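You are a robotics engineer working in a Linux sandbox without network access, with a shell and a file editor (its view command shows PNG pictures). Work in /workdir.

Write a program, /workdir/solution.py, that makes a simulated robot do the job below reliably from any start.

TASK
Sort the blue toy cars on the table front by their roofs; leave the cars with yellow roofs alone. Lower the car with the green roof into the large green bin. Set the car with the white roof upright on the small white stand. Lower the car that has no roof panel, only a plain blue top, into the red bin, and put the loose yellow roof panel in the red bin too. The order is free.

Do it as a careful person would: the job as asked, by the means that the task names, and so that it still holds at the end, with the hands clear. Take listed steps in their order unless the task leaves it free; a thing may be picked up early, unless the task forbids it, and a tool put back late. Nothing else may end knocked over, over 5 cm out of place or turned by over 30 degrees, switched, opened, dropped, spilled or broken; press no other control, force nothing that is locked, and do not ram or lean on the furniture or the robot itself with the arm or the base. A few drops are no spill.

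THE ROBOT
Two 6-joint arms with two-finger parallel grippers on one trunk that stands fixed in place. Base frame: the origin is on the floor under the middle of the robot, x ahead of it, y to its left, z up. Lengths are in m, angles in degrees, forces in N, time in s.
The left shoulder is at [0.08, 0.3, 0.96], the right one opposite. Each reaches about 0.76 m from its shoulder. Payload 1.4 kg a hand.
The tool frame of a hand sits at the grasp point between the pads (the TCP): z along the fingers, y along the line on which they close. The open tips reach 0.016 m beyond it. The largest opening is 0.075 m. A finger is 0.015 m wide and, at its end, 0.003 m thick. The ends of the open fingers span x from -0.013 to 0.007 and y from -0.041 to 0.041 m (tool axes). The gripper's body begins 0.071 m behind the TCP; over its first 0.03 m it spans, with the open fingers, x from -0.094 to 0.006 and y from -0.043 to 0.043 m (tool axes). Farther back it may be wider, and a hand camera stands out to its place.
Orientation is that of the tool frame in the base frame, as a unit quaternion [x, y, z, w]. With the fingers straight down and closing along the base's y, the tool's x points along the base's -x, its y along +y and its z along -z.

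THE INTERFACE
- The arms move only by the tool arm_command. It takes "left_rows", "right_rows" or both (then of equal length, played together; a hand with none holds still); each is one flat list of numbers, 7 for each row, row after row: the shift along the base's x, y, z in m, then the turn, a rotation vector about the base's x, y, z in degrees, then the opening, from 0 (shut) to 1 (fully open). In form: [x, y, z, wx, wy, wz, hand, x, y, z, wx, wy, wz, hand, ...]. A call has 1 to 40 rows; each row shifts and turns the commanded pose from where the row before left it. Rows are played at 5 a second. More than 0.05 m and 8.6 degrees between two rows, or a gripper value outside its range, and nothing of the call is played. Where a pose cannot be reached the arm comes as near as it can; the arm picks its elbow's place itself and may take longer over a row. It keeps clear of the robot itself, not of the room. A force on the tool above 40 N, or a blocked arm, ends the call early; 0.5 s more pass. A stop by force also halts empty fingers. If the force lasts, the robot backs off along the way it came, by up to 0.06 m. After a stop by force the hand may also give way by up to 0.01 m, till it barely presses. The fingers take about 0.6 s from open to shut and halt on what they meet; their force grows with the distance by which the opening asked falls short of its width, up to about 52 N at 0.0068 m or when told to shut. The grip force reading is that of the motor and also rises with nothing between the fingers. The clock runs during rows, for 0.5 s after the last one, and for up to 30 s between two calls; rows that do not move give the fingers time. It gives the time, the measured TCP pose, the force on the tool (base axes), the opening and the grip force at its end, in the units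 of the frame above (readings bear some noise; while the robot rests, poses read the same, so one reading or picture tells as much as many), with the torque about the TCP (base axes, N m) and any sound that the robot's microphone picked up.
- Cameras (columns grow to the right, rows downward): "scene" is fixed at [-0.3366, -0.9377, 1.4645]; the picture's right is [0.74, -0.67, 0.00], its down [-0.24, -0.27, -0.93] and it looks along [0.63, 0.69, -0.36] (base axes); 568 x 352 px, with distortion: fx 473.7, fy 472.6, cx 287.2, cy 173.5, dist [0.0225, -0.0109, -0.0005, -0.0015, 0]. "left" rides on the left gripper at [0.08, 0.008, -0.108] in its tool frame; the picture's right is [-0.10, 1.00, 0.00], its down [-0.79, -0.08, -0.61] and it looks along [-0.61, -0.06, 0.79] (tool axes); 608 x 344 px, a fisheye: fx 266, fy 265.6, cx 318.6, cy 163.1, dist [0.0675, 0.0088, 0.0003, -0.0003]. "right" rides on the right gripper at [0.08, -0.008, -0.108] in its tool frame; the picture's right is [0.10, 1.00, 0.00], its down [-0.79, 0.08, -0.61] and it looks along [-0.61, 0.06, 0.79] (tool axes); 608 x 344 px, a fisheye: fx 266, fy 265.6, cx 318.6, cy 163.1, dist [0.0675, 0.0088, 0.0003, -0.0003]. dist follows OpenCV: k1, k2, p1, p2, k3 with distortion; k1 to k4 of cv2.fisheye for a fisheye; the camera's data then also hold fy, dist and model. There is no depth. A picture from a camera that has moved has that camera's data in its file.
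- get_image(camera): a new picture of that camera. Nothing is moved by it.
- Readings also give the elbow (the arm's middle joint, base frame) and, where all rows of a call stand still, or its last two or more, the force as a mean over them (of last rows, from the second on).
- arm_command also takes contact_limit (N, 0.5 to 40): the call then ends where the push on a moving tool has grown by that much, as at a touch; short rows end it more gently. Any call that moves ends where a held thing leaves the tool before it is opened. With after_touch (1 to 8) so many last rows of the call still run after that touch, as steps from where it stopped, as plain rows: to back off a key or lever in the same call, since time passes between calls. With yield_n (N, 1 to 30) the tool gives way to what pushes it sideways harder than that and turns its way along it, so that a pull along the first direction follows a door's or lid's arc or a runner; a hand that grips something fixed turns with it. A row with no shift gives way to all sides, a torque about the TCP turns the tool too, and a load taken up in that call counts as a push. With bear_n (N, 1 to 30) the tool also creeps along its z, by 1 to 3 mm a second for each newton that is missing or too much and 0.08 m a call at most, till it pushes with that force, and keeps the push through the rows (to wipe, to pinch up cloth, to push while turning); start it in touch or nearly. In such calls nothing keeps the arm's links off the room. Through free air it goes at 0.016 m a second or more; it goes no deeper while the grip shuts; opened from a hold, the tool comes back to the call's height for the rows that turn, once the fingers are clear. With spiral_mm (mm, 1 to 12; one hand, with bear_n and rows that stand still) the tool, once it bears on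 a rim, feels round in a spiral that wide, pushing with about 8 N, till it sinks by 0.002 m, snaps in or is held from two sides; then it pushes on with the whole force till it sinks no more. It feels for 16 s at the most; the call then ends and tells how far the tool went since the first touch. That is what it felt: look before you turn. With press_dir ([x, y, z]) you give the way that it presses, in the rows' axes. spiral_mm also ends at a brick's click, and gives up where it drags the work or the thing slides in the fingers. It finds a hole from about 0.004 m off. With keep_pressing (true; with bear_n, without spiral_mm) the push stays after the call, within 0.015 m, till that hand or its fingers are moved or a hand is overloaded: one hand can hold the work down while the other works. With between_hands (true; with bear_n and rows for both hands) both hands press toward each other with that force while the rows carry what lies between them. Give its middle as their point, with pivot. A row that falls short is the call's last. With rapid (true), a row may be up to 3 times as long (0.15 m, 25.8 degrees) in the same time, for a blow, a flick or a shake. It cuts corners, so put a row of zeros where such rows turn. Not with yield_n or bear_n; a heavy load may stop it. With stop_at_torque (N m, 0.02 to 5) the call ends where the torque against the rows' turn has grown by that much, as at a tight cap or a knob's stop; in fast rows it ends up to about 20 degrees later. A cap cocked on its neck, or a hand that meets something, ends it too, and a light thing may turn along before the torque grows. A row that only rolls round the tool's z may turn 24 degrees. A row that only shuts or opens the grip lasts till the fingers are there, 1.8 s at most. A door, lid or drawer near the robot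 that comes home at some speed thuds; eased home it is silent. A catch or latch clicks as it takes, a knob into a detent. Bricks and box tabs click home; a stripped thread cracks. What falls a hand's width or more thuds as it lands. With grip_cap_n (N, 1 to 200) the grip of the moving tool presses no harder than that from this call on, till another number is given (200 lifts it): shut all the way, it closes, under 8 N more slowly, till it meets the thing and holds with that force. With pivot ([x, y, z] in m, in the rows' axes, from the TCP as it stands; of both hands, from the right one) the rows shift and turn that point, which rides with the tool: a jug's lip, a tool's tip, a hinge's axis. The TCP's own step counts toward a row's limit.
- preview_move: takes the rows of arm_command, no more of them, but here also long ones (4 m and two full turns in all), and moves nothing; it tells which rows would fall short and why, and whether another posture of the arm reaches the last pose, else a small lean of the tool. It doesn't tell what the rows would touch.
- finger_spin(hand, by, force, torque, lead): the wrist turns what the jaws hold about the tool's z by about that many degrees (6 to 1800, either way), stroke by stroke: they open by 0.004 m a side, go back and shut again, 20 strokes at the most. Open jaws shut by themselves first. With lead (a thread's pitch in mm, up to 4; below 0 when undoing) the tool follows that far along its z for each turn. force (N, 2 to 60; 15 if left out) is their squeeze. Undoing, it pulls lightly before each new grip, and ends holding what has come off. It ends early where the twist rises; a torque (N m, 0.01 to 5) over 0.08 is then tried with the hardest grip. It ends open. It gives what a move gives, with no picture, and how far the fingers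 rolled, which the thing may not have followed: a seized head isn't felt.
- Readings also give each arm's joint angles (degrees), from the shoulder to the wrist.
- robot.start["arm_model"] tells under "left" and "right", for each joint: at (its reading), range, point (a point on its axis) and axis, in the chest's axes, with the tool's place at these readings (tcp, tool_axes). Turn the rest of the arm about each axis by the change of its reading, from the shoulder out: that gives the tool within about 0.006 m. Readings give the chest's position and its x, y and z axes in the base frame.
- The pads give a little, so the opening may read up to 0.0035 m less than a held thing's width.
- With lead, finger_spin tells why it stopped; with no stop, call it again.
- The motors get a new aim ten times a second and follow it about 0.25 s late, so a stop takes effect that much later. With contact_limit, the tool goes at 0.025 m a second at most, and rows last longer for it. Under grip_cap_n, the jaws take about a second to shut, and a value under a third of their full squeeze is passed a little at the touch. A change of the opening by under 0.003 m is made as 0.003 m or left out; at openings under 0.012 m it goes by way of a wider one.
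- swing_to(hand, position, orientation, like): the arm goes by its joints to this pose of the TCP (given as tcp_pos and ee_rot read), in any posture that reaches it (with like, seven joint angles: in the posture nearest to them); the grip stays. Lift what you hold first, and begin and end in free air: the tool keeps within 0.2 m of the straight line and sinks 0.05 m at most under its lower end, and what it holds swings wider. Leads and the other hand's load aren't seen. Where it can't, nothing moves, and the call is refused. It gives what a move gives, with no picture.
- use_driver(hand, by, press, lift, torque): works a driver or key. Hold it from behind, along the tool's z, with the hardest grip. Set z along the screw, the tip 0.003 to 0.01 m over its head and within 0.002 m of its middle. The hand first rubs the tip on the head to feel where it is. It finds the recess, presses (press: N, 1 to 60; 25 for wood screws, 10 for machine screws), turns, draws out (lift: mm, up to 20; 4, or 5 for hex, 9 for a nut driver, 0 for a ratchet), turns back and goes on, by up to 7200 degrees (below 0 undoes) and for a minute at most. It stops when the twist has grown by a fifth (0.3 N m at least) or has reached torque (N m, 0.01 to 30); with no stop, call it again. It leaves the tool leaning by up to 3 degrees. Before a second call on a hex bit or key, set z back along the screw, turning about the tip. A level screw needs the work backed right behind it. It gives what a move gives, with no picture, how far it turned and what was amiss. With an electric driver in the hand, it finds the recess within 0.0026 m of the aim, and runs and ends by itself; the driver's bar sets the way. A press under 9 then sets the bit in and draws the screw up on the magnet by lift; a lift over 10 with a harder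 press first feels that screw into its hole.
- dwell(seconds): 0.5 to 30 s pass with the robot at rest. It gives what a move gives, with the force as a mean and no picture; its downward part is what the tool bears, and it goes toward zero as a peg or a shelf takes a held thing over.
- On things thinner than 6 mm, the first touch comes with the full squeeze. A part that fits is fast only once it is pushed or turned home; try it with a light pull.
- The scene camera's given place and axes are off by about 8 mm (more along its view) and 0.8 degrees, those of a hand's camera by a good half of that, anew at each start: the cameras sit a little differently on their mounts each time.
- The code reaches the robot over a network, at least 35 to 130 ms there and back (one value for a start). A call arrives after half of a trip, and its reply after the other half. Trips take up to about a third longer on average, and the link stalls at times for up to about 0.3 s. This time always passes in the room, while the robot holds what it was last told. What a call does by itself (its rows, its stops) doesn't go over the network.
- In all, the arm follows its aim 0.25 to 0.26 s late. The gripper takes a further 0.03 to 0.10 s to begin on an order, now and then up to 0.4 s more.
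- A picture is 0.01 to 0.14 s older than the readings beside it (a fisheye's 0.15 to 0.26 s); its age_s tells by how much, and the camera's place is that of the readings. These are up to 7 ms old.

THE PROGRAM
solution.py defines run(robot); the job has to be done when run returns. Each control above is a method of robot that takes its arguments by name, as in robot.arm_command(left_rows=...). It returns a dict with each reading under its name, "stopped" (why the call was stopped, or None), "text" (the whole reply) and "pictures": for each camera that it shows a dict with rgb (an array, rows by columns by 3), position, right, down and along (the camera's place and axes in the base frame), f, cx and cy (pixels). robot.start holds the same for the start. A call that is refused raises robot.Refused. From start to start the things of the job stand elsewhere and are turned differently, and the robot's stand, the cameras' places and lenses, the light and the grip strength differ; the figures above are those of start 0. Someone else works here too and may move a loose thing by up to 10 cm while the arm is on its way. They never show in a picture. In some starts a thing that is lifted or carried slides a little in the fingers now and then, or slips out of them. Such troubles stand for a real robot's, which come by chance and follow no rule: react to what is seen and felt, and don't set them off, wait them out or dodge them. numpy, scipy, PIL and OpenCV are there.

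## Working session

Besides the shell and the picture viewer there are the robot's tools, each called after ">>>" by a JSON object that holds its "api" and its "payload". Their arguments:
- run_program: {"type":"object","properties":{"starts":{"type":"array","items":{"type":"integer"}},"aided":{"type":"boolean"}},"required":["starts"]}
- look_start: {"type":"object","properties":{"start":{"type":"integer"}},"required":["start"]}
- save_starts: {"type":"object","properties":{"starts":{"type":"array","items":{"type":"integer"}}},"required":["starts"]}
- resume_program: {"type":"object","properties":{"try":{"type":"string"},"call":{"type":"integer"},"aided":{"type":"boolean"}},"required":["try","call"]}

Start 0 reads:
time: 0.0
left_tcp_pos: [0.3062, 0.3028, 1.0329]
left_ee_rot: [0.0, 1.0, 0.004, 0.002]
left_wrist_force: [-0.3, 0.8, -1.1]
left_wrist_torque: [0.01, -0.02, 0.03]
left_gripper_width: 0.075
left_gripper_force: 0.1
left_joint angles: [-0.2, 4.8, 0.0, 87.4, 87.6, 90.5, -0.2]
left_elbow: [0.1019, 0.3, 1.223]
right_tcp_pos: [0.2388, -0.4623, 1.0345]
right_ee_rot: [0.002, 1.0, -0.002, 0.005]
right_wrist_force: [-0.5, 0.6, -0.5]
right_wrist_torque: [0.02, 0.01, 0.05]
right_gripper_width: 0.075
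right_gripper_force: 0.1
right_joint angles: [-36.2, 1.3, 0.0, 90.7, 87.3, 89.9, -36.0]
right_elbow: [0.081, -0.3152, 1.224]
chest position: [0.0001, -0.0002, 0.9601]
chest axes: [[1.0, 0.0, 0.0], [0.0, 1.0, 0.0], [0.0, 0.0, 1.0]]
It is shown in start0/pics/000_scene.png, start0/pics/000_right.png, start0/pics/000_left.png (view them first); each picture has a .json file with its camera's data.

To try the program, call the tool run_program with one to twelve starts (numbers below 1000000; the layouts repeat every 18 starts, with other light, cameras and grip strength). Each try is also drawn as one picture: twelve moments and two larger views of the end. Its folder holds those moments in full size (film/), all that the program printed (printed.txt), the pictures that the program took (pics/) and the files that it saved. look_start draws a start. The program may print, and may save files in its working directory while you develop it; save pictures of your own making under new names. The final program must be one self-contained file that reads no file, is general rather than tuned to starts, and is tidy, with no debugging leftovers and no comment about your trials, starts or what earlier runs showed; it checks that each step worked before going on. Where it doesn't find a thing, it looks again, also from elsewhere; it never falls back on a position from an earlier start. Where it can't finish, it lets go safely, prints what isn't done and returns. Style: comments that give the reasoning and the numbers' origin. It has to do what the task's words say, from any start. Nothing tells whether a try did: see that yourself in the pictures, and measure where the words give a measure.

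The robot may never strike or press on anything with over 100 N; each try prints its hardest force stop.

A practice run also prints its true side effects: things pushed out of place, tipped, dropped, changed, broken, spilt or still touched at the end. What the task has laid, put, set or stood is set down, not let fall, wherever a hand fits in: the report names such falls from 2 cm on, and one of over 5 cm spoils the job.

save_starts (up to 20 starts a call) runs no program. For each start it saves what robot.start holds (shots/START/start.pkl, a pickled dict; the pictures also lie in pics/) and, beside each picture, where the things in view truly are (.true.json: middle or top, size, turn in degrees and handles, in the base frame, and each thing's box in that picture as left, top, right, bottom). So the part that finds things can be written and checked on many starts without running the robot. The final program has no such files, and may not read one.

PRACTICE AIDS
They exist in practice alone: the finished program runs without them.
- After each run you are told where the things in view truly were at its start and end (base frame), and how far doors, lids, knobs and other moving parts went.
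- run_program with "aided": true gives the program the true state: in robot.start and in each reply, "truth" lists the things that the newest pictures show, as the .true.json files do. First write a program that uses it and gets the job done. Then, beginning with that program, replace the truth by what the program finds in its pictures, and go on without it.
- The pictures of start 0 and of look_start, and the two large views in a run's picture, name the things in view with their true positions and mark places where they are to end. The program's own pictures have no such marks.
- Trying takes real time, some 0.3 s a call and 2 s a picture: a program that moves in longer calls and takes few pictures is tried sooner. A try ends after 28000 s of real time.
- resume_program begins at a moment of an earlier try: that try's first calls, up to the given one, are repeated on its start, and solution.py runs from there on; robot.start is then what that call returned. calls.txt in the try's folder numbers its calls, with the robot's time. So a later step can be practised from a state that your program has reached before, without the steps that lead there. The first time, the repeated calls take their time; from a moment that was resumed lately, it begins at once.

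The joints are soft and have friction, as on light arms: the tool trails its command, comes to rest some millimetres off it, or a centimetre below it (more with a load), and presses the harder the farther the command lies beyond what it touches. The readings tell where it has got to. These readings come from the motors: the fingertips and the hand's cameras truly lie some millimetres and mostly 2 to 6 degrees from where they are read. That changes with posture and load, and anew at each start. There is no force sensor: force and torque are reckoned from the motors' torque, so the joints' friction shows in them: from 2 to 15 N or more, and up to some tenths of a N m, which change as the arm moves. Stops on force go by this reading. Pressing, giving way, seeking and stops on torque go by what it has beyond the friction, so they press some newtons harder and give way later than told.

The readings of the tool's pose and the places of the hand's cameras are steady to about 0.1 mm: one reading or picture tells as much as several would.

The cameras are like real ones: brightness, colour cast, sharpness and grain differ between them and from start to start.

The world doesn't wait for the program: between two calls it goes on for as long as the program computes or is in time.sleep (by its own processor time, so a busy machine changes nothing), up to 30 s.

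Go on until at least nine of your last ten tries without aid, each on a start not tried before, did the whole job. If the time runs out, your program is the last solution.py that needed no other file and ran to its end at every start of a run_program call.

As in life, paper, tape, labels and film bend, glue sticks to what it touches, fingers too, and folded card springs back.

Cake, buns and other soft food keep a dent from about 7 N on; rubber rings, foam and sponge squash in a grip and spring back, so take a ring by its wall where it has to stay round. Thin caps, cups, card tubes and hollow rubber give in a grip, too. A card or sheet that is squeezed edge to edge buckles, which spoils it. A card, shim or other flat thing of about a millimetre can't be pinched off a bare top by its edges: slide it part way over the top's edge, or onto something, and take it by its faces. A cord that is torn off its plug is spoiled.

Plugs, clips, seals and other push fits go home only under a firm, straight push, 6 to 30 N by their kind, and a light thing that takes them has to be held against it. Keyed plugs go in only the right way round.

```bash
cd /workdir; ls -laR . | head -60; cat start0/pics/*.json; nproc; free -g; python3 -c "import cv2, scipy, numpy; print(cv2.__version__, scipy.__version__, numpy.__version__)"
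```

```text
.:
total 16
drwxr-xr-x  4 agent agent 4096 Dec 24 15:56 .
drwxr-xr-x 22 root  root  4096 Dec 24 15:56 ..
drwxr-xr-x  2 agent agent 4096 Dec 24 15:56 pics
drwxr-xr-x  3 agent agent 4096 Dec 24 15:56 start0

./pics:
total 8
drwxr-xr-x 2 agent agent 4096 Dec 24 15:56 .
drwxr-xr-x 4 agent agent 4096 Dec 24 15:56 ..

./start0:
total 12
drwxr-xr-x 3 agent agent 4096 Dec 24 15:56 .
drwxr-xr-x 4 agent agent 4096 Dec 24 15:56 ..
drwxr-xr-x 2 agent agent 4096 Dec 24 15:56 pics

./start0/pics:
total 952
drwxr-xr-x 2 agent agent   4096 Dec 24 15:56 .
drwxr-xr-x 3 agent agent   4096 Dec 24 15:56 ..
-rw-r--r-- 1 agent agent    274 Jan  1  1970 000_left.json
-rw-r--r-- 1 agent agent 335079 Jan  1  1970 000_left.png
-rw-r--r-- 1 agent agent    269 Jan  1  1970 000_right.json
-rw-r--r-- 1 agent agent 315749 Jan  1  1970 000_right.png
-rw-r--r-- 1 agent agent    278 Jan  1  1970 000_scene.json
-rw-r--r-- 1 agent agent 294946 Jan  1  1970 000_scene.png
{"position": [0.2252, 0.3098, 1.1398], "right": [0.0971, 0.9953, 0.0092], "down": [0.7843, -0.0822, 0.615], "along": [0.6128, -0.0524, -0.7885], "f": 266.0, "cx": 318.6, "cy": 163.1, "fy": 265.6, "dist": [0.0675, 0.0088, 0.0003, -0.0003], "model": "fisheye", "age_s": 0.203}{"position": [0.158, -0.47, 1.1409], "right": [-0.0938, 0.9956, -0.006], "down": [0.78, 0.0772, 0.621], "along": [0.6187, 0.0536, -0.7838], "f": 266.0, "cx": 318.6, "cy": 163.1, "fy": 265.6, "dist": [0.0675, 0.0088, 0.0003, -0.0003], "model": "fisheye", "age_s": 0.227}{"position": [-0.3366, -0.9377, 1.4645], "right": [0.7418, -0.6706, 0.0], "down": [-0.2405, -0.266, -0.9335], "along": [0.626, 0.6925, -0.3586], "f": 473.7, "cx": 287.2, "cy": 173.5, "fy": 472.6, "dist": [0.0225, -0.0109, -0.0005, -0.0015, 0], "model": "radial", "age_s": 0.027}2
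               total        used        free      shared  buff/cache   available
Mem:               3           0           3           0           0           3
Swap:              0           0           0
4.12.0 1.16.1 2.3.5
```

View /workdir/start0/pics/000_scene.png

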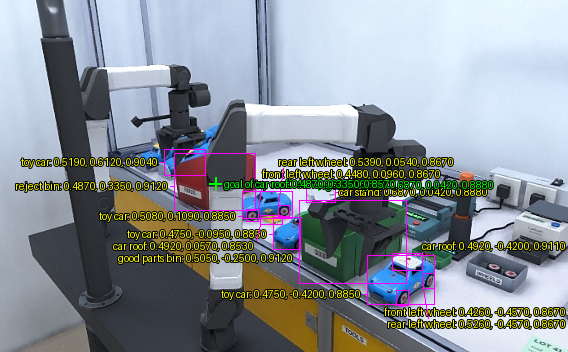

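View /workdir/start0/pics/000_right.png

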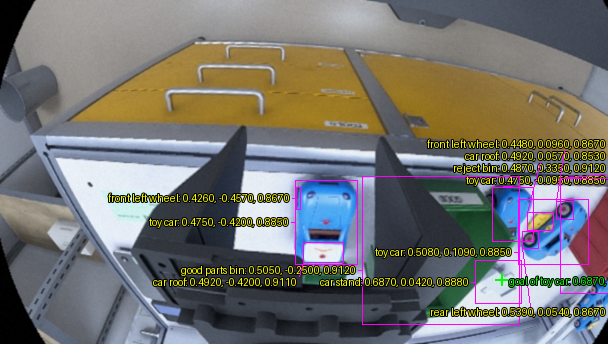

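View /workdir/start0/pics/000_left.png

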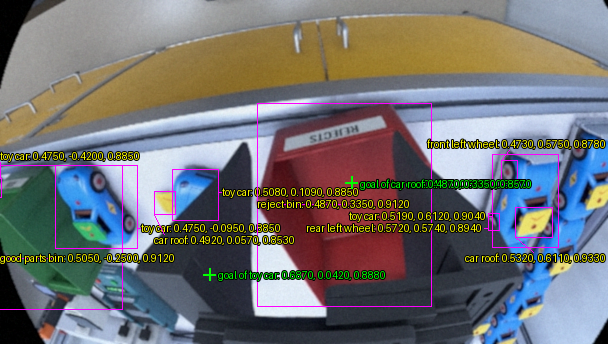

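>>> {"api": "save_starts", "payload": {"starts": [0,1,2,3,4,5,6,7,8,9,10,11,12,13,14,15,16,17]}}

```text
shots/0: start.pkl, pics/000_scene.true.json, pics/000_right.true.json, pics/000_left.true.json
shots/1: start.pkl, pics/000_scene.true.json, pics/000_right.true.json, pics/000_left.true.json
shots/2: start.pkl, pics/000_scene.true.json, pics/000_right.true.json, pics/000_left.true.json
shots/3: start.pkl, pics/000_scene.true.json, pics/000_right.true.json, pics/000_left.true.json
shots/4: start.pkl, pics/000_scene.true.json, pics/000_right.true.json, pics/000_left.true.json
shots/5: start.pkl, pics/000_scene.true.json, pics/000_right.true.json, pics/000_left.true.json
shots/6: start.pkl, pics/000_scene.true.json, pics/000_right.true.json, pics/000_left.true.json
shots/7: start.pkl, pics/000_scene.true.json, pics/000_right.true.json, pics/000_left.true.json
shots/8: start.pkl, pics/000_scene.true.json, pics/000_right.true.json, pics/000_left.true.json
shots/9: start.pkl, pics/000_scene.true.json, pics/000_right.true.json, pics/000_left.true.json
shots/10: start.pkl, pics/000_scene.true.json, pics/000_right.true.json, pics/000_left.true.json
start 11: the simulator could not run this start; take another
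shots/12: start.pkl, pics/000_scene.true.json, pics/000_right.true.json, pics/000_left.true.json
shots/13: start.pkl, pics/000_scene.true.json, pics/000_right.true.json, pics/000_left.true.json
shots/14: start.pkl, pics/000_scene.true.json, pics/000_right.true.json, pics/000_left.true.json
shots/15: start.pkl, pics/000_scene.true.json, pics/000_right.true.json, pics/000_left.true.json
shots/16: start.pkl, pics/000_scene.true.json, pics/000_right.true.json, pics/000_left.true.json
shots/17: start.pkl, pics/000_scene.true.json, pics/000_right.true.json, pics/000_left.true.json
```

```bash
cd /workdir; ls shots/0 shots/0/pics; cat shots/0/pics/000_scene.true.json; echo; python3 -c "
import pickle
d=pickle.load(open('shots/0/start.pkl','rb'))
for k,v in d.items():
    if k=='pictures':
        for c,p in v.items(): print(c,{a:(b if a!='rgb' else b.shape) for a,b in p.items()})
    else: print(k,':',v)
"
```

```text
shots/0:
pics
start.pkl

shots/0/pics:
000_left.json
000_left.png
000_left.true.json
000_right.json
000_right.png
000_right.true.json
000_scene.json
000_scene.png
000_scene.true.json
{"time_s": 0.0, "things": [{"name": "toy car", "centre": [0.475, -0.095, 0.885], "size": [0.084, 0.164, 0.054], "yaw": -90.0, "tilt": 0, "foot_top_z": [0.857, 0.912], "box": [273, 217, 300, 249]}, {"name": "good parts bin", "centre": [0.505, -0.25, 0.912], "size": [0.15, 0.235, 0.125], "yaw": -90.0, "tilt": 0, "foot_top_z": [0.85, 0.975], "handles": [[0.391, -0.25, 0.915]], "box": [299, 200, 406, 283]}, {"name": "toy car", "centre": [0.475, -0.42, 0.885], "size": [0.084, 0.164, 0.054], "yaw": -90.0, "tilt": 0, "foot_top_z": [0.857, 0.912], "box": [367, 255, 434, 304]}, {"name": "car stand", "top": [0.687, 0.042, 0.888], "size": [0.09, 0.12], "yaw": -35.0, "box": [306, 180, 335, 202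]}, {"name": "toy car", "centre": [0.508, 0.109, 0.885], "size": [0.084, 0.164, 0.054], "yaw": -114.0, "tilt": 0, "foot_top_z": [0.857, 0.912], "box": [242, 191, 292, 218]}, {"name": "reject bin", "centre": [0.487, 0.335, 0.912], "size": [0.15, 0.235, 0.125], "yaw": -81.0, "tilt": 0, "foot_top_z": [0.85, 0.975], "handles": [[0.374, 0.316, 0.915]], "box": [174, 153, 255, 210]}, {"name": "car roof", "centre": [0.492, 0.057, 0.853], "size": [0.057, 0.045, 0.007], "yaw": -91.0, "tilt": 0, "foot_top_z": [0.85, 0.857], "box": [260, 215, 282, 224]}, {"name": "front left wheel", "centre": [0.426, -0.457, 0.867], "moves": "turns", "axis": [0.0, -1.0, 0.0], "pivot": [0.426, -0.457, 0.867], "now": 0.0, "shut_open": [0.0, 360.0], "box": [396, 290, 408, 305]}, {"name": "car roof", "centre": [0.492, -0.42, 0.911], "size": [0.057, 0.045, 0.007], "yaw": -90.0, "tilt": 0, "foot_top_z": [0.908, 0.915], "box": [392, 253, 422, 270]}, {"name": "front left wheel", "centre": [0.448, 0.096, 0.867], "moves": "turns", "axis": [-0.41, -0.91, 0.0], "pivot": [0.448, 0.096, 0.867], "now": 40.8, "shut_open": [0.0, 360.0], "box": [246, 209, 258, 221]}, {"name": "rear left wheel", "centre": [0.526, -0.457, 0.867], "moves": "turns", "axis": [0.0, -1.0, 0.0], "pivot": [0.526, -0.457, 0.867], "now": 0.0, "shut_open": [0.0, 360.0], "box": [423, 273, 434, 288]}, {"name": "front left wheel", "centre": [0.473, 0.575, 0.878], "moves": "turns", "axis": [-0.01, -1.0, 0.0], "pivot": [0.473, 0.575, 0.878], "now": 0.1, "shut_open": [0.0, 360.0]}, {"name": "rear left wheel", "centre": [0.539, 0.054, 0.867], "moves": "turns", "axis": [-0.41, -0.91, 0.0], "pivot": [0.539, 0.054, 0.867], "now": 12.1, "shut_open": [0.0, 360.0], "box": [278, 205, 289, 216]}, {"name": "car roof", "centre": [0.532, 0.611, 0.933], "size": [0.057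, 0.045, 0.007], "yaw": -90.0, "tilt": 9, "foot_top_z": [0.926, 0.94]}, {"name": "toy car", "centre": [0.519, 0.612, 0.904], "size": [0.084, 0.164, 0.054], "yaw": -90.0, "tilt": 9, "foot_top_z": [0.864, 0.944], "box": [164, 149, 205, 175]}, {"name": "rear left wheel", "centre": [0.572, 0.574, 0.894], "moves": "turns", "axis": [-0.01, -1.0, 0.0], "pivot": [0.572, 0.574, 0.894], "now": 0.1, "shut_open": [0.0, 360.0]}]}
stopped : None
text : time: 0.0
left_tcp_pos: [0.3062, 0.3028, 1.0329]
left_ee_rot: [0.0, 1.0, 0.004, 0.002]
left_wrist_force: [-0.3, 0.8, -1.1]
left_wrist_torque: [0.01, -0.02, 0.03]
left_gripper_width: 0.075
left_gripper_force: 0.1
left_joint angles: [-0.2, 4.8, 0.0, 87.4, 87.6, 90.5, -0.2]
left_elbow: [0.1019, 0.3, 1.223]
right_tcp_pos: [0.2388, -0.4623, 1.0345]
right_ee_rot: [0.002, 1.0, -0.002, 0.005]
right_wrist_force: [-0.5, 0.6, -0.5]
right_wrist_torque: [0.02, 0.01, 0.05]
right_gripper_width: 0.075
right_gripper_force: 0.1
right_joint angles: [-36.2, 1.3, 0.0, 90.7, 87.3, 89.9, -36.0]
right_elbow: [0.081, -0.3152, 1.224]
chest position: [0.0001, -0.0002, 0.9601]
chest axes: [[1.0, 0.0, 0.0], [0.0, 1.0, 0.0], [0.0, 0.0, 1.0]]
time : 0.0
left_tcp_pos : [0.3062, 0.3028, 1.0329]
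left_ee_rot : [0.0, 1.0, 0.004, 0.002]
left_wrist_force : [-0.3, 0.8, -1.1]
left_wrist_torque : [0.01, -0.02, 0.03]
left_gripper_width : 0.075
left_gripper_force : 0.1
left_joint angles : [-0.2, 4.8, 0.0, 87.4, 87.6, 90.5, -0.2]
left_elbow : [0.1019, 0.3, 1.223]
right_tcp_pos : [0.2388, -0.4623, 1.0345]
right_ee_rot : [0.002, 1.0, -0.002, 0.005]
right_wrist_force : [-0.5, 0.6, -0.5]
right_wrist_torque : [0.02, 0.01, 0.05]
right_gripper_width : 0.075
right_gripper_force : 0.1
right_joint angles : [-36.2, 1.3, 0.0, 90.7, 87.3, 89.9, -36.0]
right_elbow : [0.081, -0.3152, 1.224]
chest position : [0.0001, -0.0002, 0.9601]
chest axes : [[1.0, 0.0, 0.0], [0.0, 1.0, 0.0], [0.0, 0.0, 1.0]]
scene {'position': array([-0.3366, -0.9377,  1.4645]), 'right': array([ 0.7418, -0.6706,  0.    ]), 'down': array([-0.2405, -0.266 , -0.9335]), 'along': array([ 0.626 ,  0.6925, -0.3586]), 'f': 473.7, 'cx': 287.2, 'cy': 173.5, 'fy': 472.6, 'dist': array([ 0.0225, -0.0109, -0.0005, -0.0015,  0.    ]), 'model': 'radial', 'age_s': 0.027, 'rgb': (352, 568, 3)}
right {'position': array([ 0.158 , -0.47  ,  1.1409]), 'right': array([-0.0938,  0.9956, -0.006 ]), 'down': array([0.78  , 0.0772, 0.621 ]), 'along': array([ 0.6187,  0.0536, -0.7838]), 'f': 266.0, 'cx': 318.6, 'cy': 163.1, 'fy': 265.6, 'dist': array([ 0.0675,  0.0088,  0.0003, -0.0003]), 'model': 'fisheye', 'age_s': 0.227, 'rgb': (344, 608, 3)}
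left {'position': array([0.2252, 0.3098, 1.1398]), 'right': array([0.0971, 0.9953, 0.0092]), 'down': array([ 0.7843, -0.0822,  0.615 ]), 'along': array([ 0.6128, -0.0524, -0.7885]), 'f': 266.0, 'cx': 318.6, 'cy': 163.1, 'fy': 265.6, 'dist': array([ 0.0675,  0.0088,  0.0003, -0.0003]), 'model': 'fisheye', 'age_s': 0.203, 'rgb': (344, 608, 3)}
arm_model : {'left': {'at': [-0.22, 4.79, 0.0, 87.43, 87.57, 90.52, -0.23], 'range': [[-148.0, 173.0], [-88.0, 118.0], [0.0, 0.0], [2.0, 175.0], [-88.0, 88.0], [2.0, 178.0], [-118.0, 118.0]], 'point': [[0.06, 0.3, -0.0409], [0.08, 0.3001, 0.0], [0.08, 0.3001, 0.0], [0.102, 0.3001, 0.2631], [0.3492, 0.3011, 0.3136], [0.389, 0.3013, 0.2397], [0.3496, 0.3014, 0.2043]], 'axis': [[0.0, 0.0, -1.0], [-0.0038, 1.0, 0.0], [0.0, 0.0, 0.0], [-0.0038, 1.0, 0.0], [-0.0038, 1.0, 0.0], [1.0, 0.0038, 0.0037], [-0.0037, -0.009, 1.0]], 'slides': [False, False, False, False, False, False, False], 'tcp': [0.3061, 0.3026, 0.0731], 'tool_axes': [[-1.0, 0.0001, -0.0037], [0.0001, 1.0, 0.009], [0.0037, 0.009, -1.0]]}, 'right': {'at': [-36.2, 1.3, 0.0, 90.71, 87.33, 89.85, -35.98], 'range': [[-148.0, 173.0], [-88.0, 118.0], [0.0, 0.0], [2.0, 175.0], [-88.0, 88.0], [2.0, 178.0], [-118.0, 118.0]], 'point': [[0.06, -0.3, -0.0409], [0.0762, -0.3118, 0.0], [0.0762, -0.3118, 0.0], [0.081, -0.3153, 0.2639], [0.2803, -0.4612, 0.3153], [0.3128, -0.485, 0.2418], [0.2813, -0.4619, 0.206]], 'axis': [[0.0, 0.0, 1.0], [0.5907, 0.8069, 0.0], [0.0, 0.0, 0.0], [0.5907, 0.8069, 0.0], [0.5907, 0.8069, 0.0], [-0.8069, 0.5906, -0.0116], [0.0109, -0.0048, -0.9999]], 'slides': [False, False, False, False, False, False, False], 'tcp': [0.2387, -0.4623, 0.0745], 'tool_axes': [[-0.9999, 0.0039, -0.0109], [0.004, 1.0, -0.0047], [0.0109, -0.0048, -0.9999]]}}
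```

```bash
cd /workdir; cat > truthlist.py <<'E'
import json,glob,sys
for s in range(18):
    seen={}
    for c in ['scene','left','right']:
        try: d=json.load(open(f'shots/{s}/pics/000_{c}.true.json'))
        except: continue
        for t in d['things']:
            if 'wheel' in t['name']: continue
            k=(t['name'],tuple(t.get('centre',t.get('top'))))
            seen.setdefault(k,[t,[]])[1].append(c[0] if 'box' in t else '')
    print('start',s)
    for k in sorted(seen,key=lambda k:k[1][1]):
        t,c=seen[k]
        print('  ',k[0].ljust(15),k[1],t['size'],t['yaw'],t.get('tilt'),t.get('foot_top_z'),''.join(c))
E
python3 truthlist.py
```

```text
start 0
   toy car         (0.475, -0.42, 0.885) [0.084, 0.164, 0.054] -90.0 0 [0.857, 0.912] slr
   car roof        (0.492, -0.42, 0.911) [0.057, 0.045, 0.007] -90.0 0 [0.908, 0.915] sr
   good parts bin  (0.505, -0.25, 0.912) [0.15, 0.235, 0.125] -90.0 0 [0.85, 0.975] slr
   toy car         (0.475, -0.095, 0.885) [0.084, 0.164, 0.054] -90.0 0 [0.857, 0.912] slr
   car stand       (0.687, 0.042, 0.888) [0.09, 0.12] -35.0 None None sr
   car roof        (0.492, 0.057, 0.853) [0.057, 0.045, 0.007] -91.0 0 [0.85, 0.857] slr
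   toy car         (0.508, 0.109, 0.885) [0.084, 0.164, 0.054] -114.0 0 [0.857, 0.912] slr
   reject bin      (0.487, 0.335, 0.912) [0.15, 0.235, 0.125] -81.0 0 [0.85, 0.975] slr
   car roof        (0.532, 0.611, 0.933) [0.057, 0.045, 0.007] -90.0 9 [0.926, 0.94] l
   toy car         (0.519, 0.612, 0.904) [0.084, 0.164, 0.054] -90.0 9 [0.864, 0.944] sl
start 1
   toy car         (0.575, -0.42, 0.885) [0.084, 0.164, 0.054] -90.0 0 [0.857, 0.912] sr
   car roof        (0.592, -0.42, 0.911) [0.057, 0.045, 0.007] -90.0 0 [0.908, 0.915] sr
   good parts bin  (0.604, -0.255, 0.912) [0.15, 0.235, 0.125] 90.0 0 [0.85, 0.975] slr
   toy car         (0.575, -0.095, 0.885) [0.084, 0.164, 0.054] -90.0 0 [0.857, 0.912] slr
   bonnet screw    (0.542, -0.095, 0.893) [0.009, 0.009, 0.01] -90.0 0 [0.888, 0.898] l
   car stand       (0.787, 0.042, 0.888) [0.09, 0.12] -35.0 None None slr
   car roof        (0.588, 0.06, 0.853) [0.057, 0.045, 0.007] -90.0 0 [0.85, 0.857] sr
   bonnet screw    (0.548, 0.089, 0.899) [0.009, 0.009, 0.01] -24.0 4 [0.893, 0.904] l
   toy car         (0.561, 0.118, 0.888) [0.084, 0.164, 0.054] -24.0 4 [0.855, 0.92] slr
   roof screw      (0.572, 0.142, 0.914) [0.009, 0.009, 0.01] -24.0 4 [0.908, 0.919] r
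   reject bin      (0.682, 0.392, 0.912) [0.15, 0.235, 0.125] 44.0 0 [0.85, 0.975] slr
start 2
   toy car         (0.475, -0.42, 0.885) [0.084, 0.164, 0.054] -90.0 0 [0.857, 0.912] slr
   car roof        (0.492, -0.42, 0.911) [0.057, 0.045, 0.007] -90.0 0 [0.908, 0.915] sr
   good parts bin  (0.505, -0.25, 0.912) [0.15, 0.235, 0.125] -90.0 0 [0.85, 0.975] slr
   toy car         (0.475, -0.095, 0.885) [0.084, 0.164, 0.054] -90.0 0 [0.857, 0.912] slr
   car stand       (0.687, 0.042, 0.888) [0.09, 0.12] -35.0 None None sr
   car roof        (0.488, 0.06, 0.853) [0.057, 0.045, 0.007] -88.0 0 [0.85, 0.857] slr
   toy car         (0.49, 0.113, 0.885) [0.084, 0.164, 0.054] -82.0 0 [0.857, 0.912] slr
   reject bin      (0.498, 0.354, 0.912) [0.15, 0.235, 0.125] 15.0 0 [0.85, 0.975] slr
   car roof        (0.532, 0.611, 0.933) [0.057, 0.045, 0.007] -90.0 9 [0.926, 0.94] sl
   toy car         (0.519, 0.612, 0.904) [0.084, 0.164, 0.054] -90.0 9 [0.864, 0.944] sl
start 3
   toy car         (0.475, -0.42, 0.885) [0.084, 0.164, 0.054] -90.0 0 [0.857, 0.912] slr
   car roof        (0.492, -0.42, 0.911) [0.057, 0.045, 0.007] -90.0 0 [0.908, 0.915] sr
   good parts bin  (0.505, -0.25, 0.912) [0.15, 0.235, 0.125] -90.0 0 [0.85, 0.975] slr
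   toy car         (0.475, -0.095, 0.885) [0.084, 0.164, 0.054] -90.0 0 [0.857, 0.912] slr
   car stand       (0.687, 0.042, 0.888) [0.09, 0.12] -35.0 None None slr
   car roof        (0.488, 0.06, 0.853) [0.057, 0.045, 0.007] -90.0 0 [0.85, 0.857] slr
   toy car         (0.47, 0.161, 0.885) [0.084, 0.164, 0.054] -43.0 0 [0.857, 0.912] slr
   reject bin      (0.512, 0.415, 0.912) [0.15, 0.235, 0.125] -150.0 0 [0.85, 0.975] slr
   car roof        (0.532, 0.611, 0.933) [0.057, 0.045, 0.007] -90.0 9 [0.926, 0.94] sl
start 4
   toy car         (0.475, -0.42, 0.885) [0.084, 0.164, 0.054] -90.0 0 [0.857, 0.912] slr
   car roof        (0.492, -0.42, 0.911) [0.057, 0.045, 0.007] -90.0 0 [0.908, 0.915] sr
   good parts bin  (0.505, -0.25, 0.912) [0.15, 0.235, 0.125] -90.0 0 [0.85, 0.975] slr
   toy car         (0.475, -0.095, 0.885) [0.084, 0.164, 0.054] -90.0 0 [0.857, 0.912] lr
   car stand       (0.687, 0.042, 0.888) [0.09, 0.12] -35.0 None None slr
   car roof        (0.488, 0.06, 0.853) [0.057, 0.045, 0.007] -90.0 0 [0.85, 0.857] slr
   toy car         (0.481, 0.142, 0.885) [0.084, 0.164, 0.054] 5.0 0 [0.857, 0.912] slr
   reject bin      (0.474, 0.431, 0.912) [0.15, 0.235, 0.125] 1.0 0 [0.85, 0.975] slr
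   car roof        (0.532, 0.611, 0.933) [0.057, 0.045, 0.007] -90.0 9 [0.926, 0.94] l
   toy car         (0.519, 0.612, 0.904) [0.084, 0.164, 0.054] -90.0 9 [0.864, 0.944] sl
start 5
   toy car         (0.475, -0.42, 0.885) [0.084, 0.164, 0.054] -90.0 0 [0.857, 0.912] slr
   car roof        (0.492, -0.42, 0.911) [0.057, 0.045, 0.007] -90.0 0 [0.908, 0.915] sr
   good parts bin  (0.505, -0.25, 0.912) [0.15, 0.235, 0.125] -90.0 0 [0.85, 0.975] slr
   toy car         (0.475, -0.095, 0.885) [0.084, 0.164, 0.054] -90.0 0 [0.857, 0.912] lr
   car stand       (0.687, 0.042, 0.888) [0.09, 0.12] -35.0 None None sr
   car roof        (0.491, 0.057, 0.853) [0.057, 0.045, 0.007] -92.0 0 [0.85, 0.857] slr
   toy car         (0.53, 0.109, 0.885) [0.084, 0.164, 0.054] 67.0 0 [0.857, 0.912] slr
   reject bin      (0.543, 0.399, 0.912) [0.15, 0.235, 0.125] -170.0 0 [0.85, 0.975] slr
   car roof        (0.532, 0.611, 0.933) [0.057, 0.045, 0.007] -90.0 9 [0.926, 0.94] slr
   toy car         (0.519, 0.612, 0.904) [0.084, 0.164, 0.054] -90.0 9 [0.864, 0.944] slr
start 6
   toy car         (0.425, -0.42, 0.885) [0.084, 0.164, 0.054] -90.0 0 [0.857, 0.912] slr
   car roof        (0.442, -0.42, 0.911) [0.057, 0.045, 0.007] -90.0 0 [0.908, 0.915] sr
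   good parts bin  (0.455, -0.25, 0.912) [0.15, 0.235, 0.125] -90.0 0 [0.85, 0.975] slr
   toy car         (0.425, -0.095, 0.885) [0.084, 0.164, 0.054] -90.0 0 [0.857, 0.912] slr
   car stand       (0.637, 0.042, 0.888) [0.09, 0.12] -35.0 None None slr
   car roof        (0.437, 0.06, 0.853) [0.057, 0.045, 0.007] -90.0 0 [0.85, 0.857] sr
   toy car         (0.415, 0.104, 0.888) [0.084, 0.164, 0.054] -25.0 4 [0.855, 0.92] slr
   reject bin      (0.529, 0.346, 0.912) [0.15, 0.235, 0.125] 69.0 0 [0.85, 0.975] slr
   bonnet screw    (0.435, 0.612, 0.907) [0.009, 0.009, 0.01] -90.0 9 [0.901, 0.913] l
start 7
   toy car         (0.475, -0.37, 0.885) [0.084, 0.164, 0.054] -90.0 0 [0.857, 0.912] sr
   car roof        (0.492, -0.37, 0.911) [0.057, 0.045, 0.007] -90.0 0 [0.908, 0.915] s
   good parts bin  (0.505, -0.2, 0.912) [0.15, 0.235, 0.125] -90.0 0 [0.85, 0.975] slr
   toy car         (0.475, -0.045, 0.885) [0.084, 0.164, 0.054] -90.0 0 [0.857, 0.912] slr
   car stand       (0.687, 0.092, 0.888) [0.09, 0.12] -35.0 None None sl
   car roof        (0.487, 0.108, 0.853) [0.057, 0.045, 0.007] -88.0 0 [0.85, 0.857] sr
   roof screw      (0.393, 0.146, 0.912) [0.009, 0.009, 0.01] 116.0 0 [0.907, 0.917] l
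   toy car         (0.414, 0.157, 0.885) [0.084, 0.164, 0.054] 116.0 0 [0.857, 0.912] slr
   bonnet screw    (0.444, 0.171, 0.893) [0.009, 0.009, 0.01] 116.0 0 [0.888, 0.898] l
   reject bin      (0.527, 0.476, 0.912) [0.15, 0.235, 0.125] -97.0 0 [0.85, 0.975] slr
start 8
   toy car         (0.475, -0.47, 0.885) [0.084, 0.164, 0.054] -90.0 0 [0.857, 0.912] sl
   car roof        (0.492, -0.47, 0.911) [0.057, 0.045, 0.007] -90.0 0 [0.908, 0.915] s
   parts tray      (0.632, -0.45, 0.862) [0.085, 0.055, 0.024] -92.0 0 [0.85, 0.874] s
   good parts bin  (0.506, -0.297, 0.912) [0.15, 0.235, 0.125] -90.0 0 [0.85, 0.975] slrTraceback (most recent call last):
  File "/workdir/truthlist.py", line 14, in <module>
    print('  ',k[0].ljust(15),k[1],t['size'],t['yaw'],t.get('tilt'),t.get('foot_top_z'),''.join(c))
                                   ~^^^^^^^^
KeyError: 'size'
```

```bash
cd /workdir; mkdir -p v; python3 -c "
import pickle,cv2,numpy as np
ims=[]
for s in range(18):
    if s==11: continue
    d=pickle.load(open(f'shots/{s}/start.pkl','rb'))
    P=d['pictures']
    row=np.hstack([P['scene']['rgb'][4:348],P['left']['rgb'],P['right']['rgb']]).copy()
    cv2.putText(row,str(s),(5,25),0,1,(255,0,0),2)
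    ims.append(row)
    print(s,d['left_tcp_pos'],d['right_tcp_pos'],d['chest position'],P['scene']['position'],P['scene']['along'],P['left']['f'],P['right']['f'])
for i in range(0,len(ims),3):
    cv2.imwrite(f'v/all{i//3}.png',np.vstack(ims[i:i+3])[...,::-1])
"
```

```text
0 [0.3062, 0.3028, 1.0329] [0.2388, -0.4623, 1.0345] [0.0001, -0.0002, 0.9601] [-0.3366 -0.9377  1.4645] [ 0.626   0.6925 -0.3586] 266.0 266.0
1 [0.3973, 0.2993, 0.8846] [0.3056, -0.2983, 0.884] [0.0001, 0.0, 0.9597] [ 0.9307 -0.7814  1.4698] [-0.3866  0.7299 -0.5637] 266.0 266.0
2 [0.3062, 0.3002, 1.0323] [0.2377, -0.4625, 1.0346] [0.0, 0.0002, 0.9602] [ 0.9563 -0.7783  1.4065] [-0.5226  0.7237 -0.4507] 266.0 266.0
3 [0.3076, 0.3, 1.0326] [0.2378, -0.4616, 1.0337] [0.0, -0.0001, 0.96] [ 1.1065 -0.7101  1.3601] [-0.7145  0.6014 -0.3574] 266.0 266.0
4 [0.3081, 0.2985, 1.0333] [0.2376, -0.4621, 1.0342] [0.0002, 0.0, 0.9601] [ 0.683  -0.8964  1.3695] [-0.2459  0.8693 -0.4288] 266.0 266.0
5 [0.3063, 0.3, 1.0325] [0.2368, -0.46, 1.0336] [0.0, -0.0001, 0.9598] [ 0.6681 -0.9052  1.3894] [-0.2257  0.8646 -0.4488] 266.0 266.0
6 [0.3059, 0.3001, 1.0329] [0.2379, -0.4608, 1.0337] [-0.0001, 0.0, 0.9601] [ 0.8547 -0.7821  1.4249] [-0.454   0.744  -0.4902] 266.0 266.0
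7 [0.3961, 0.2978, 0.8856] [0.2919, -0.3756, 0.8842] [0.0001, -0.0, 0.9601] [ 0.8269 -0.7694  1.4293] [-0.4029  0.7654 -0.5018] 266.0 266.0
8 [0.2363, 0.463, 1.0349] [0.4975, -0.2991, 0.8757] [0.0, 0.0001, 0.96] [-0.9795 -1.5761  1.6925] [ 0.6507  0.6934 -0.3094] 266.0 266.0
9 [0.2344, 0.4603, 1.0341] [0.2935, -0.3784, 0.8846] [-0.0, -0.0, 0.9599] [ 0.8302 -0.7961  1.3909] [-0.447   0.7697 -0.4557] 266.0 266.0
10 [0.3063, 0.2991, 1.0321] [0.2391, -0.4623, 1.0344] [0.0001, 0.0001, 0.9599] [-0.0581  0.8324  1.2696] [ 0.6085 -0.7432 -0.278 ] 266.0 266.0
12 [0.388, 0.2222, 0.8854] [0.3041, -0.3014, 0.8844] [0.0002, -0.0001, 0.9599] [ 0.886  -0.7752  1.4241] [-0.4502  0.7393 -0.5007] 266.0 266.0
13 [0.2984, 0.2465, 0.884] [0.4989, -0.2983, 0.8773] [0.0001, -0.0001, 0.9599] [-0.9685 -1.6236  1.5353] [ 0.6543  0.7198 -0.232 ] 266.0 266.0
14 [0.3066, 0.3026, 0.885] [0.3066, -0.3002, 0.8841] [0.0002, -0.0001, 0.96] [ 1.0226 -0.7389  1.2265] [-0.591   0.7766 -0.2181] 266.0 266.0
15 [0.3066, 0.3003, 0.8848] [0.3064, -0.3022, 0.8843] [-0.0001, 0.0, 0.9602] [ 0.8895 -0.7872  1.4035] [-0.4354  0.7651 -0.4745] 266.0 266.0
16 [0.3984, 0.3, 0.8849] [0.2922, -0.3756, 0.8839] [-0.0, -0.0002, 0.9599] [ 0.8361 -0.7661  1.4262] [-0.4127  0.7633 -0.4971] 266.0 266.0
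17 [0.3072, 0.2998, 0.8846] [0.2921, -0.3775, 0.8842] [-0.0, -0.0, 0.9601] [ 0.6277 -0.806   1.4698] [-0.1943  0.8015 -0.5656] 266.0 266.0
```

```bash
cd /workdir; sed -i "s/t\['size'\],t\['yaw'\]/t.get('size'),t.get('yaw')/" truthlist.py; python3 truthlist.py | sed -n '/start 8/,$p'
```

```text
start 8
   toy car         (0.475, -0.47, 0.885) [0.084, 0.164, 0.054] -90.0 0 [0.857, 0.912] sl
   car roof        (0.492, -0.47, 0.911) [0.057, 0.045, 0.007] -90.0 0 [0.908, 0.915] s
   parts tray      (0.632, -0.45, 0.862) [0.085, 0.055, 0.024] -92.0 0 [0.85, 0.874] s
   good parts bin  (0.506, -0.297, 0.912) [0.15, 0.235, 0.125] -90.0 0 [0.85, 0.975] slr
   start button    (0.719, -0.285, 0.887) None None None None l
   toy car         (0.475, -0.145, 0.885) [0.084, 0.164, 0.054] -90.0 0 [0.857, 0.912] sl
   car roof        (0.492, -0.145, 0.911) [0.057, 0.045, 0.007] -90.0 0 [0.908, 0.915] l
   car stand       (0.687, -0.008, 0.888) [0.09, 0.12] -35.0 None None sl
   car roof        (0.488, 0.01, 0.853) [0.057, 0.045, 0.007] -90.0 0 [0.85, 0.857] l
   toy car         (0.483, 0.137, 0.885) [0.084, 0.164, 0.054] -92.0 0 [0.857, 0.912] sl
   reject bin      (0.472, 0.352, 0.912) [0.15, 0.235, 0.125] -13.0 0 [0.85, 0.975] sl
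start 9
   toy car         (0.425, -0.42, 0.885) [0.084, 0.164, 0.054] -90.0 0 [0.857, 0.912] slr
   car roof        (0.442, -0.42, 0.911) [0.057, 0.045, 0.007] -90.0 0 [0.908, 0.915] s
   spare screw     (0.58, -0.406, 0.858) [0.009, 0.012, 0.009] -130.0 0 [0.854, 0.863] s
   parts tray      (0.582, -0.4, 0.862) [0.085, 0.055, 0.024] -92.0 0 [0.85, 0.874] s
   spare screw     (0.58, -0.388, 0.859) [0.009, 0.009, 0.01] -55.0 0 [0.854, 0.864] s
   spare screw     (0.57, -0.376, 0.858) [0.009, 0.012, 0.009] 10.0 0 [0.854, 0.863] s
   good parts bin  (0.49, -0.243, 0.912) [0.15, 0.235, 0.125] 85.0 0 [0.85, 0.975] slr
   toy car         (0.425, -0.095, 0.885) [0.084, 0.164, 0.054] -90.0 0 [0.857, 0.912] lr
   car stand       (0.637, 0.042, 0.888) [0.09, 0.12] -35.0 None None sl
   car roof        (0.438, 0.06, 0.853) [0.057, 0.045, 0.007] -90.0 0 [0.85, 0.857] slr
   toy car         (0.441, 0.133, 0.885) [0.084, 0.164, 0.054] 81.0 0 [0.857, 0.912] slr
   reject bin      (0.482, 0.4, 0.912) [0.15, 0.235, 0.125] 163.0 0 [0.85, 0.975] slr
start 10
   toy car         (0.475, -0.42, 0.885) [0.084, 0.164, 0.054] -90.0 0 [0.857, 0.912] slr
   car roof        (0.492, -0.42, 0.911) [0.057, 0.045, 0.007] -90.0 0 [0.908, 0.915] r
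   good parts bin  (0.505, -0.25, 0.912) [0.15, 0.235, 0.125] -90.0 0 [0.85, 0.975] slr
   toy car         (0.475, -0.095, 0.885) [0.084, 0.164, 0.054] -90.0 0 [0.857, 0.912] slr
   car stand       (0.687, 0.042, 0.888) [0.09, 0.12] -35.0 None None sr
   car roof        (0.486, 0.058, 0.853) [0.057, 0.045, 0.007] -90.0 0 [0.85, 0.857] slr
   toy car         (0.479, 0.158, 0.885) [0.084, 0.164, 0.054] 54.0 0 [0.857, 0.912] slr
   reject bin      (0.593, 0.416, 0.912) [0.15, 0.235, 0.125] -69.0 0 [0.85, 0.975] slr
   car roof        (0.532, 0.611, 0.933) [0.057, 0.045, 0.007] -90.0 9 [0.926, 0.94] slr
   bonnet screw    (0.485, 0.612, 0.907) [0.009, 0.009, 0.01] -90.0 9 [0.901, 0.913] s
start 11
start 12
   toy car         (0.475, -0.42, 0.885) [0.084, 0.164, 0.054] -90.0 0 [0.857, 0.912] sr
   car roof        (0.492, -0.42, 0.911) [0.057, 0.045, 0.007] -90.0 0 [0.908, 0.915] sr
   roof screw      (0.499, -0.42, 0.912) [0.009, 0.009, 0.01] -90.0 0 [0.907, 0.917] r
   good parts bin  (0.551, -0.239, 0.912) [0.15, 0.235, 0.125] -89.0 0 [0.85, 0.975] slr
   toy car         (0.475, -0.095, 0.885) [0.084, 0.164, 0.054] -90.0 0 [0.857, 0.912] lr
   bonnet screw    (0.442, -0.095, 0.893) [0.009, 0.009, 0.01] -90.0 0 [0.888, 0.898] lr
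   car stand       (0.687, 0.042, 0.888) [0.09, 0.12] -35.0 None None slr
   car roof        (0.488, 0.06, 0.853) [0.057, 0.045, 0.007] -89.0 0 [0.85, 0.857] slr
   toy car         (0.498, 0.143, 0.888) [0.084, 0.164, 0.054] 32.0 4 [0.855, 0.92] slr
   roof screw      (0.485, 0.165, 0.914) [0.009, 0.009, 0.01] 32.0 4 [0.908, 0.919] r
   reject bin      (0.507, 0.371, 0.912) [0.15, 0.235, 0.125] -93.0 0 [0.85, 0.975] slr
start 13
   toy car         (0.475, -0.47, 0.885) [0.084, 0.164, 0.054] -90.0 0 [0.857, 0.912] s
   car roof        (0.492, -0.47, 0.911) [0.057, 0.045, 0.007] -90.0 0 [0.908, 0.915] s
   good parts bin  (0.505, -0.3, 0.912) [0.15, 0.235, 0.125] -90.0 0 [0.85, 0.975] slr
   toy car         (0.475, -0.145, 0.885) [0.084, 0.164, 0.054] -90.0 0 [0.857, 0.912] sl
   roof screw      (0.499, -0.145, 0.912) [0.009, 0.009, 0.01] -90.0 0 [0.907, 0.917] l
   car roof        (0.492, -0.145, 0.911) [0.057, 0.045, 0.007] -90.0 0 [0.908, 0.915] l
   bonnet screw    (0.442, -0.145, 0.893) [0.009, 0.009, 0.01] -90.0 0 [0.888, 0.898] l
   car stand       (0.687, -0.008, 0.888) [0.09, 0.12] -35.0 None None sl
   car roof        (0.488, 0.01, 0.853) [0.057, 0.045, 0.007] -90.0 0 [0.85, 0.857] sl
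   toy car         (0.468, 0.162, 0.885) [0.084, 0.164, 0.054] -65.0 0 [0.857, 0.912] sl
   reject bin      (0.505, 0.394, 0.912) [0.15, 0.235, 0.125] 110.0 0 [0.85, 0.975] sl
start 14
   toy car         (0.525, -0.37, 0.885) [0.084, 0.164, 0.054] -90.0 0 [0.857, 0.912] sr
   car roof        (0.542, -0.37, 0.911) [0.057, 0.045, 0.007] -90.0 0 [0.908, 0.915] s
   good parts bin  (0.555, -0.2, 0.912) [0.15, 0.235, 0.125] -90.0 0 [0.85, 0.975] slr
   toy car         (0.525, -0.045, 0.885) [0.084, 0.164, 0.054] -90.0 0 [0.857, 0.912] lr
   car stand       (0.737, 0.092, 0.888) [0.09, 0.12] -35.0 None None slr
   car roof        (0.538, 0.11, 0.853) [0.057, 0.045, 0.007] -91.0 0 [0.85, 0.857] sr
   roof screw      (0.481, 0.127, 0.912) [0.009, 0.009, 0.01] 141.0 0 [0.907, 0.917] lr
   toy car         (0.496, 0.145, 0.885) [0.084, 0.164, 0.054] 141.0 0 [0.857, 0.912] slr
   reject bin      (0.518, 0.412, 0.912) [0.15, 0.235, 0.125] -7.0 0 [0.85, 0.975] slr
start 15
   toy car         (0.475, -0.42, 0.885) [0.084, 0.164, 0.054] -90.0 0 [0.857, 0.912] sr
   car roof        (0.492, -0.42, 0.911) [0.057, 0.045, 0.007] -90.0 0 [0.908, 0.915] sr
   good parts bin  (0.539, -0.265, 0.912) [0.15, 0.235, 0.125] -90.0 0 [0.85, 0.975] slr
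   toy car         (0.475, -0.095, 0.885) [0.084, 0.164, 0.054] -90.0 0 [0.857, 0.912] slr
   bonnet screw    (0.442, -0.095, 0.893) [0.009, 0.009, 0.01] -90.0 0 [0.888, 0.898] lr
   car stand       (0.687, 0.042, 0.888) [0.09, 0.12] -35.0 None None slr
   car roof        (0.488, 0.06, 0.853) [0.057, 0.045, 0.007] -90.0 0 [0.85, 0.857] slr
   roof screw      (0.503, 0.151, 0.912) [0.009, 0.009, 0.01] -100.0 0 [0.907, 0.917] lr
   toy car         (0.479, 0.155, 0.885) [0.084, 0.164, 0.054] -100.0 0 [0.857, 0.912] slr
   bonnet screw    (0.446, 0.161, 0.893) [0.009, 0.009, 0.01] -100.0 0 [0.888, 0.898] lr
   reject bin      (0.587, 0.433, 0.912) [0.15, 0.235, 0.125] 108.0 0 [0.85, 0.975] slr
start 16
   toy car         (0.475, -0.37, 0.885) [0.084, 0.164, 0.054] -90.0 0 [0.857, 0.912] sr
   bonnet screw    (0.442, -0.37, 0.893) [0.009, 0.009, 0.01] -90.0 0 [0.888, 0.898] r
   car roof        (0.492, -0.37, 0.911) [0.057, 0.045, 0.007] -90.0 0 [0.908, 0.915] s
   good parts bin  (0.505, -0.2, 0.912) [0.15, 0.235, 0.125] -90.0 0 [0.85, 0.975] slr
   toy car         (0.475, -0.045, 0.885) [0.084, 0.164, 0.054] -90.0 0 [0.857, 0.912] slr
   car stand       (0.687, 0.092, 0.888) [0.09, 0.12] -35.0 None None sl
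   car roof        (0.488, 0.11, 0.853) [0.057, 0.045, 0.007] -90.0 0 [0.85, 0.857] slr
   bonnet screw    (0.536, 0.193, 0.893) [0.009, 0.009, 0.01] 60.0 0 [0.888, 0.898] r
   toy car         (0.507, 0.21, 0.885) [0.084, 0.164, 0.054] 60.0 0 [0.857, 0.912] slr
   reject bin      (0.488, 0.446, 0.912) [0.15, 0.235, 0.125] 78.0 0 [0.85, 0.975] slr
start 17
   toy car         (0.475, -0.37, 0.885) [0.084, 0.164, 0.054] -90.0 0 [0.857, 0.912] sr
   car roof        (0.492, -0.37, 0.911) [0.057, 0.045, 0.007] -90.0 0 [0.908, 0.915] s
   roof screw      (0.499, -0.37, 0.912) [0.009, 0.009, 0.01] -90.0 0 [0.907, 0.917] s
   good parts bin  (0.505, -0.2, 0.912) [0.15, 0.235, 0.125] -90.0 0 [0.85, 0.975] slr
   toy car         (0.475, -0.045, 0.885) [0.084, 0.164, 0.054] -90.0 0 [0.857, 0.912] slr
   car stand       (0.687, 0.092, 0.888) [0.09, 0.12] -35.0 None None sl
   car roof        (0.488, 0.11, 0.853) [0.057, 0.045, 0.007] -90.0 0 [0.85, 0.857] slr
   roof screw      (0.512, 0.17, 0.912) [0.009, 0.009, 0.01] -99.0 0 [0.907, 0.917] r
   toy car         (0.488, 0.174, 0.885) [0.084, 0.164, 0.054] -99.0 0 [0.857, 0.912] slr
   reject bin      (0.537, 0.418, 0.912) [0.15, 0.235, 0.125] -24.0 0 [0.85, 0.975] slr
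```

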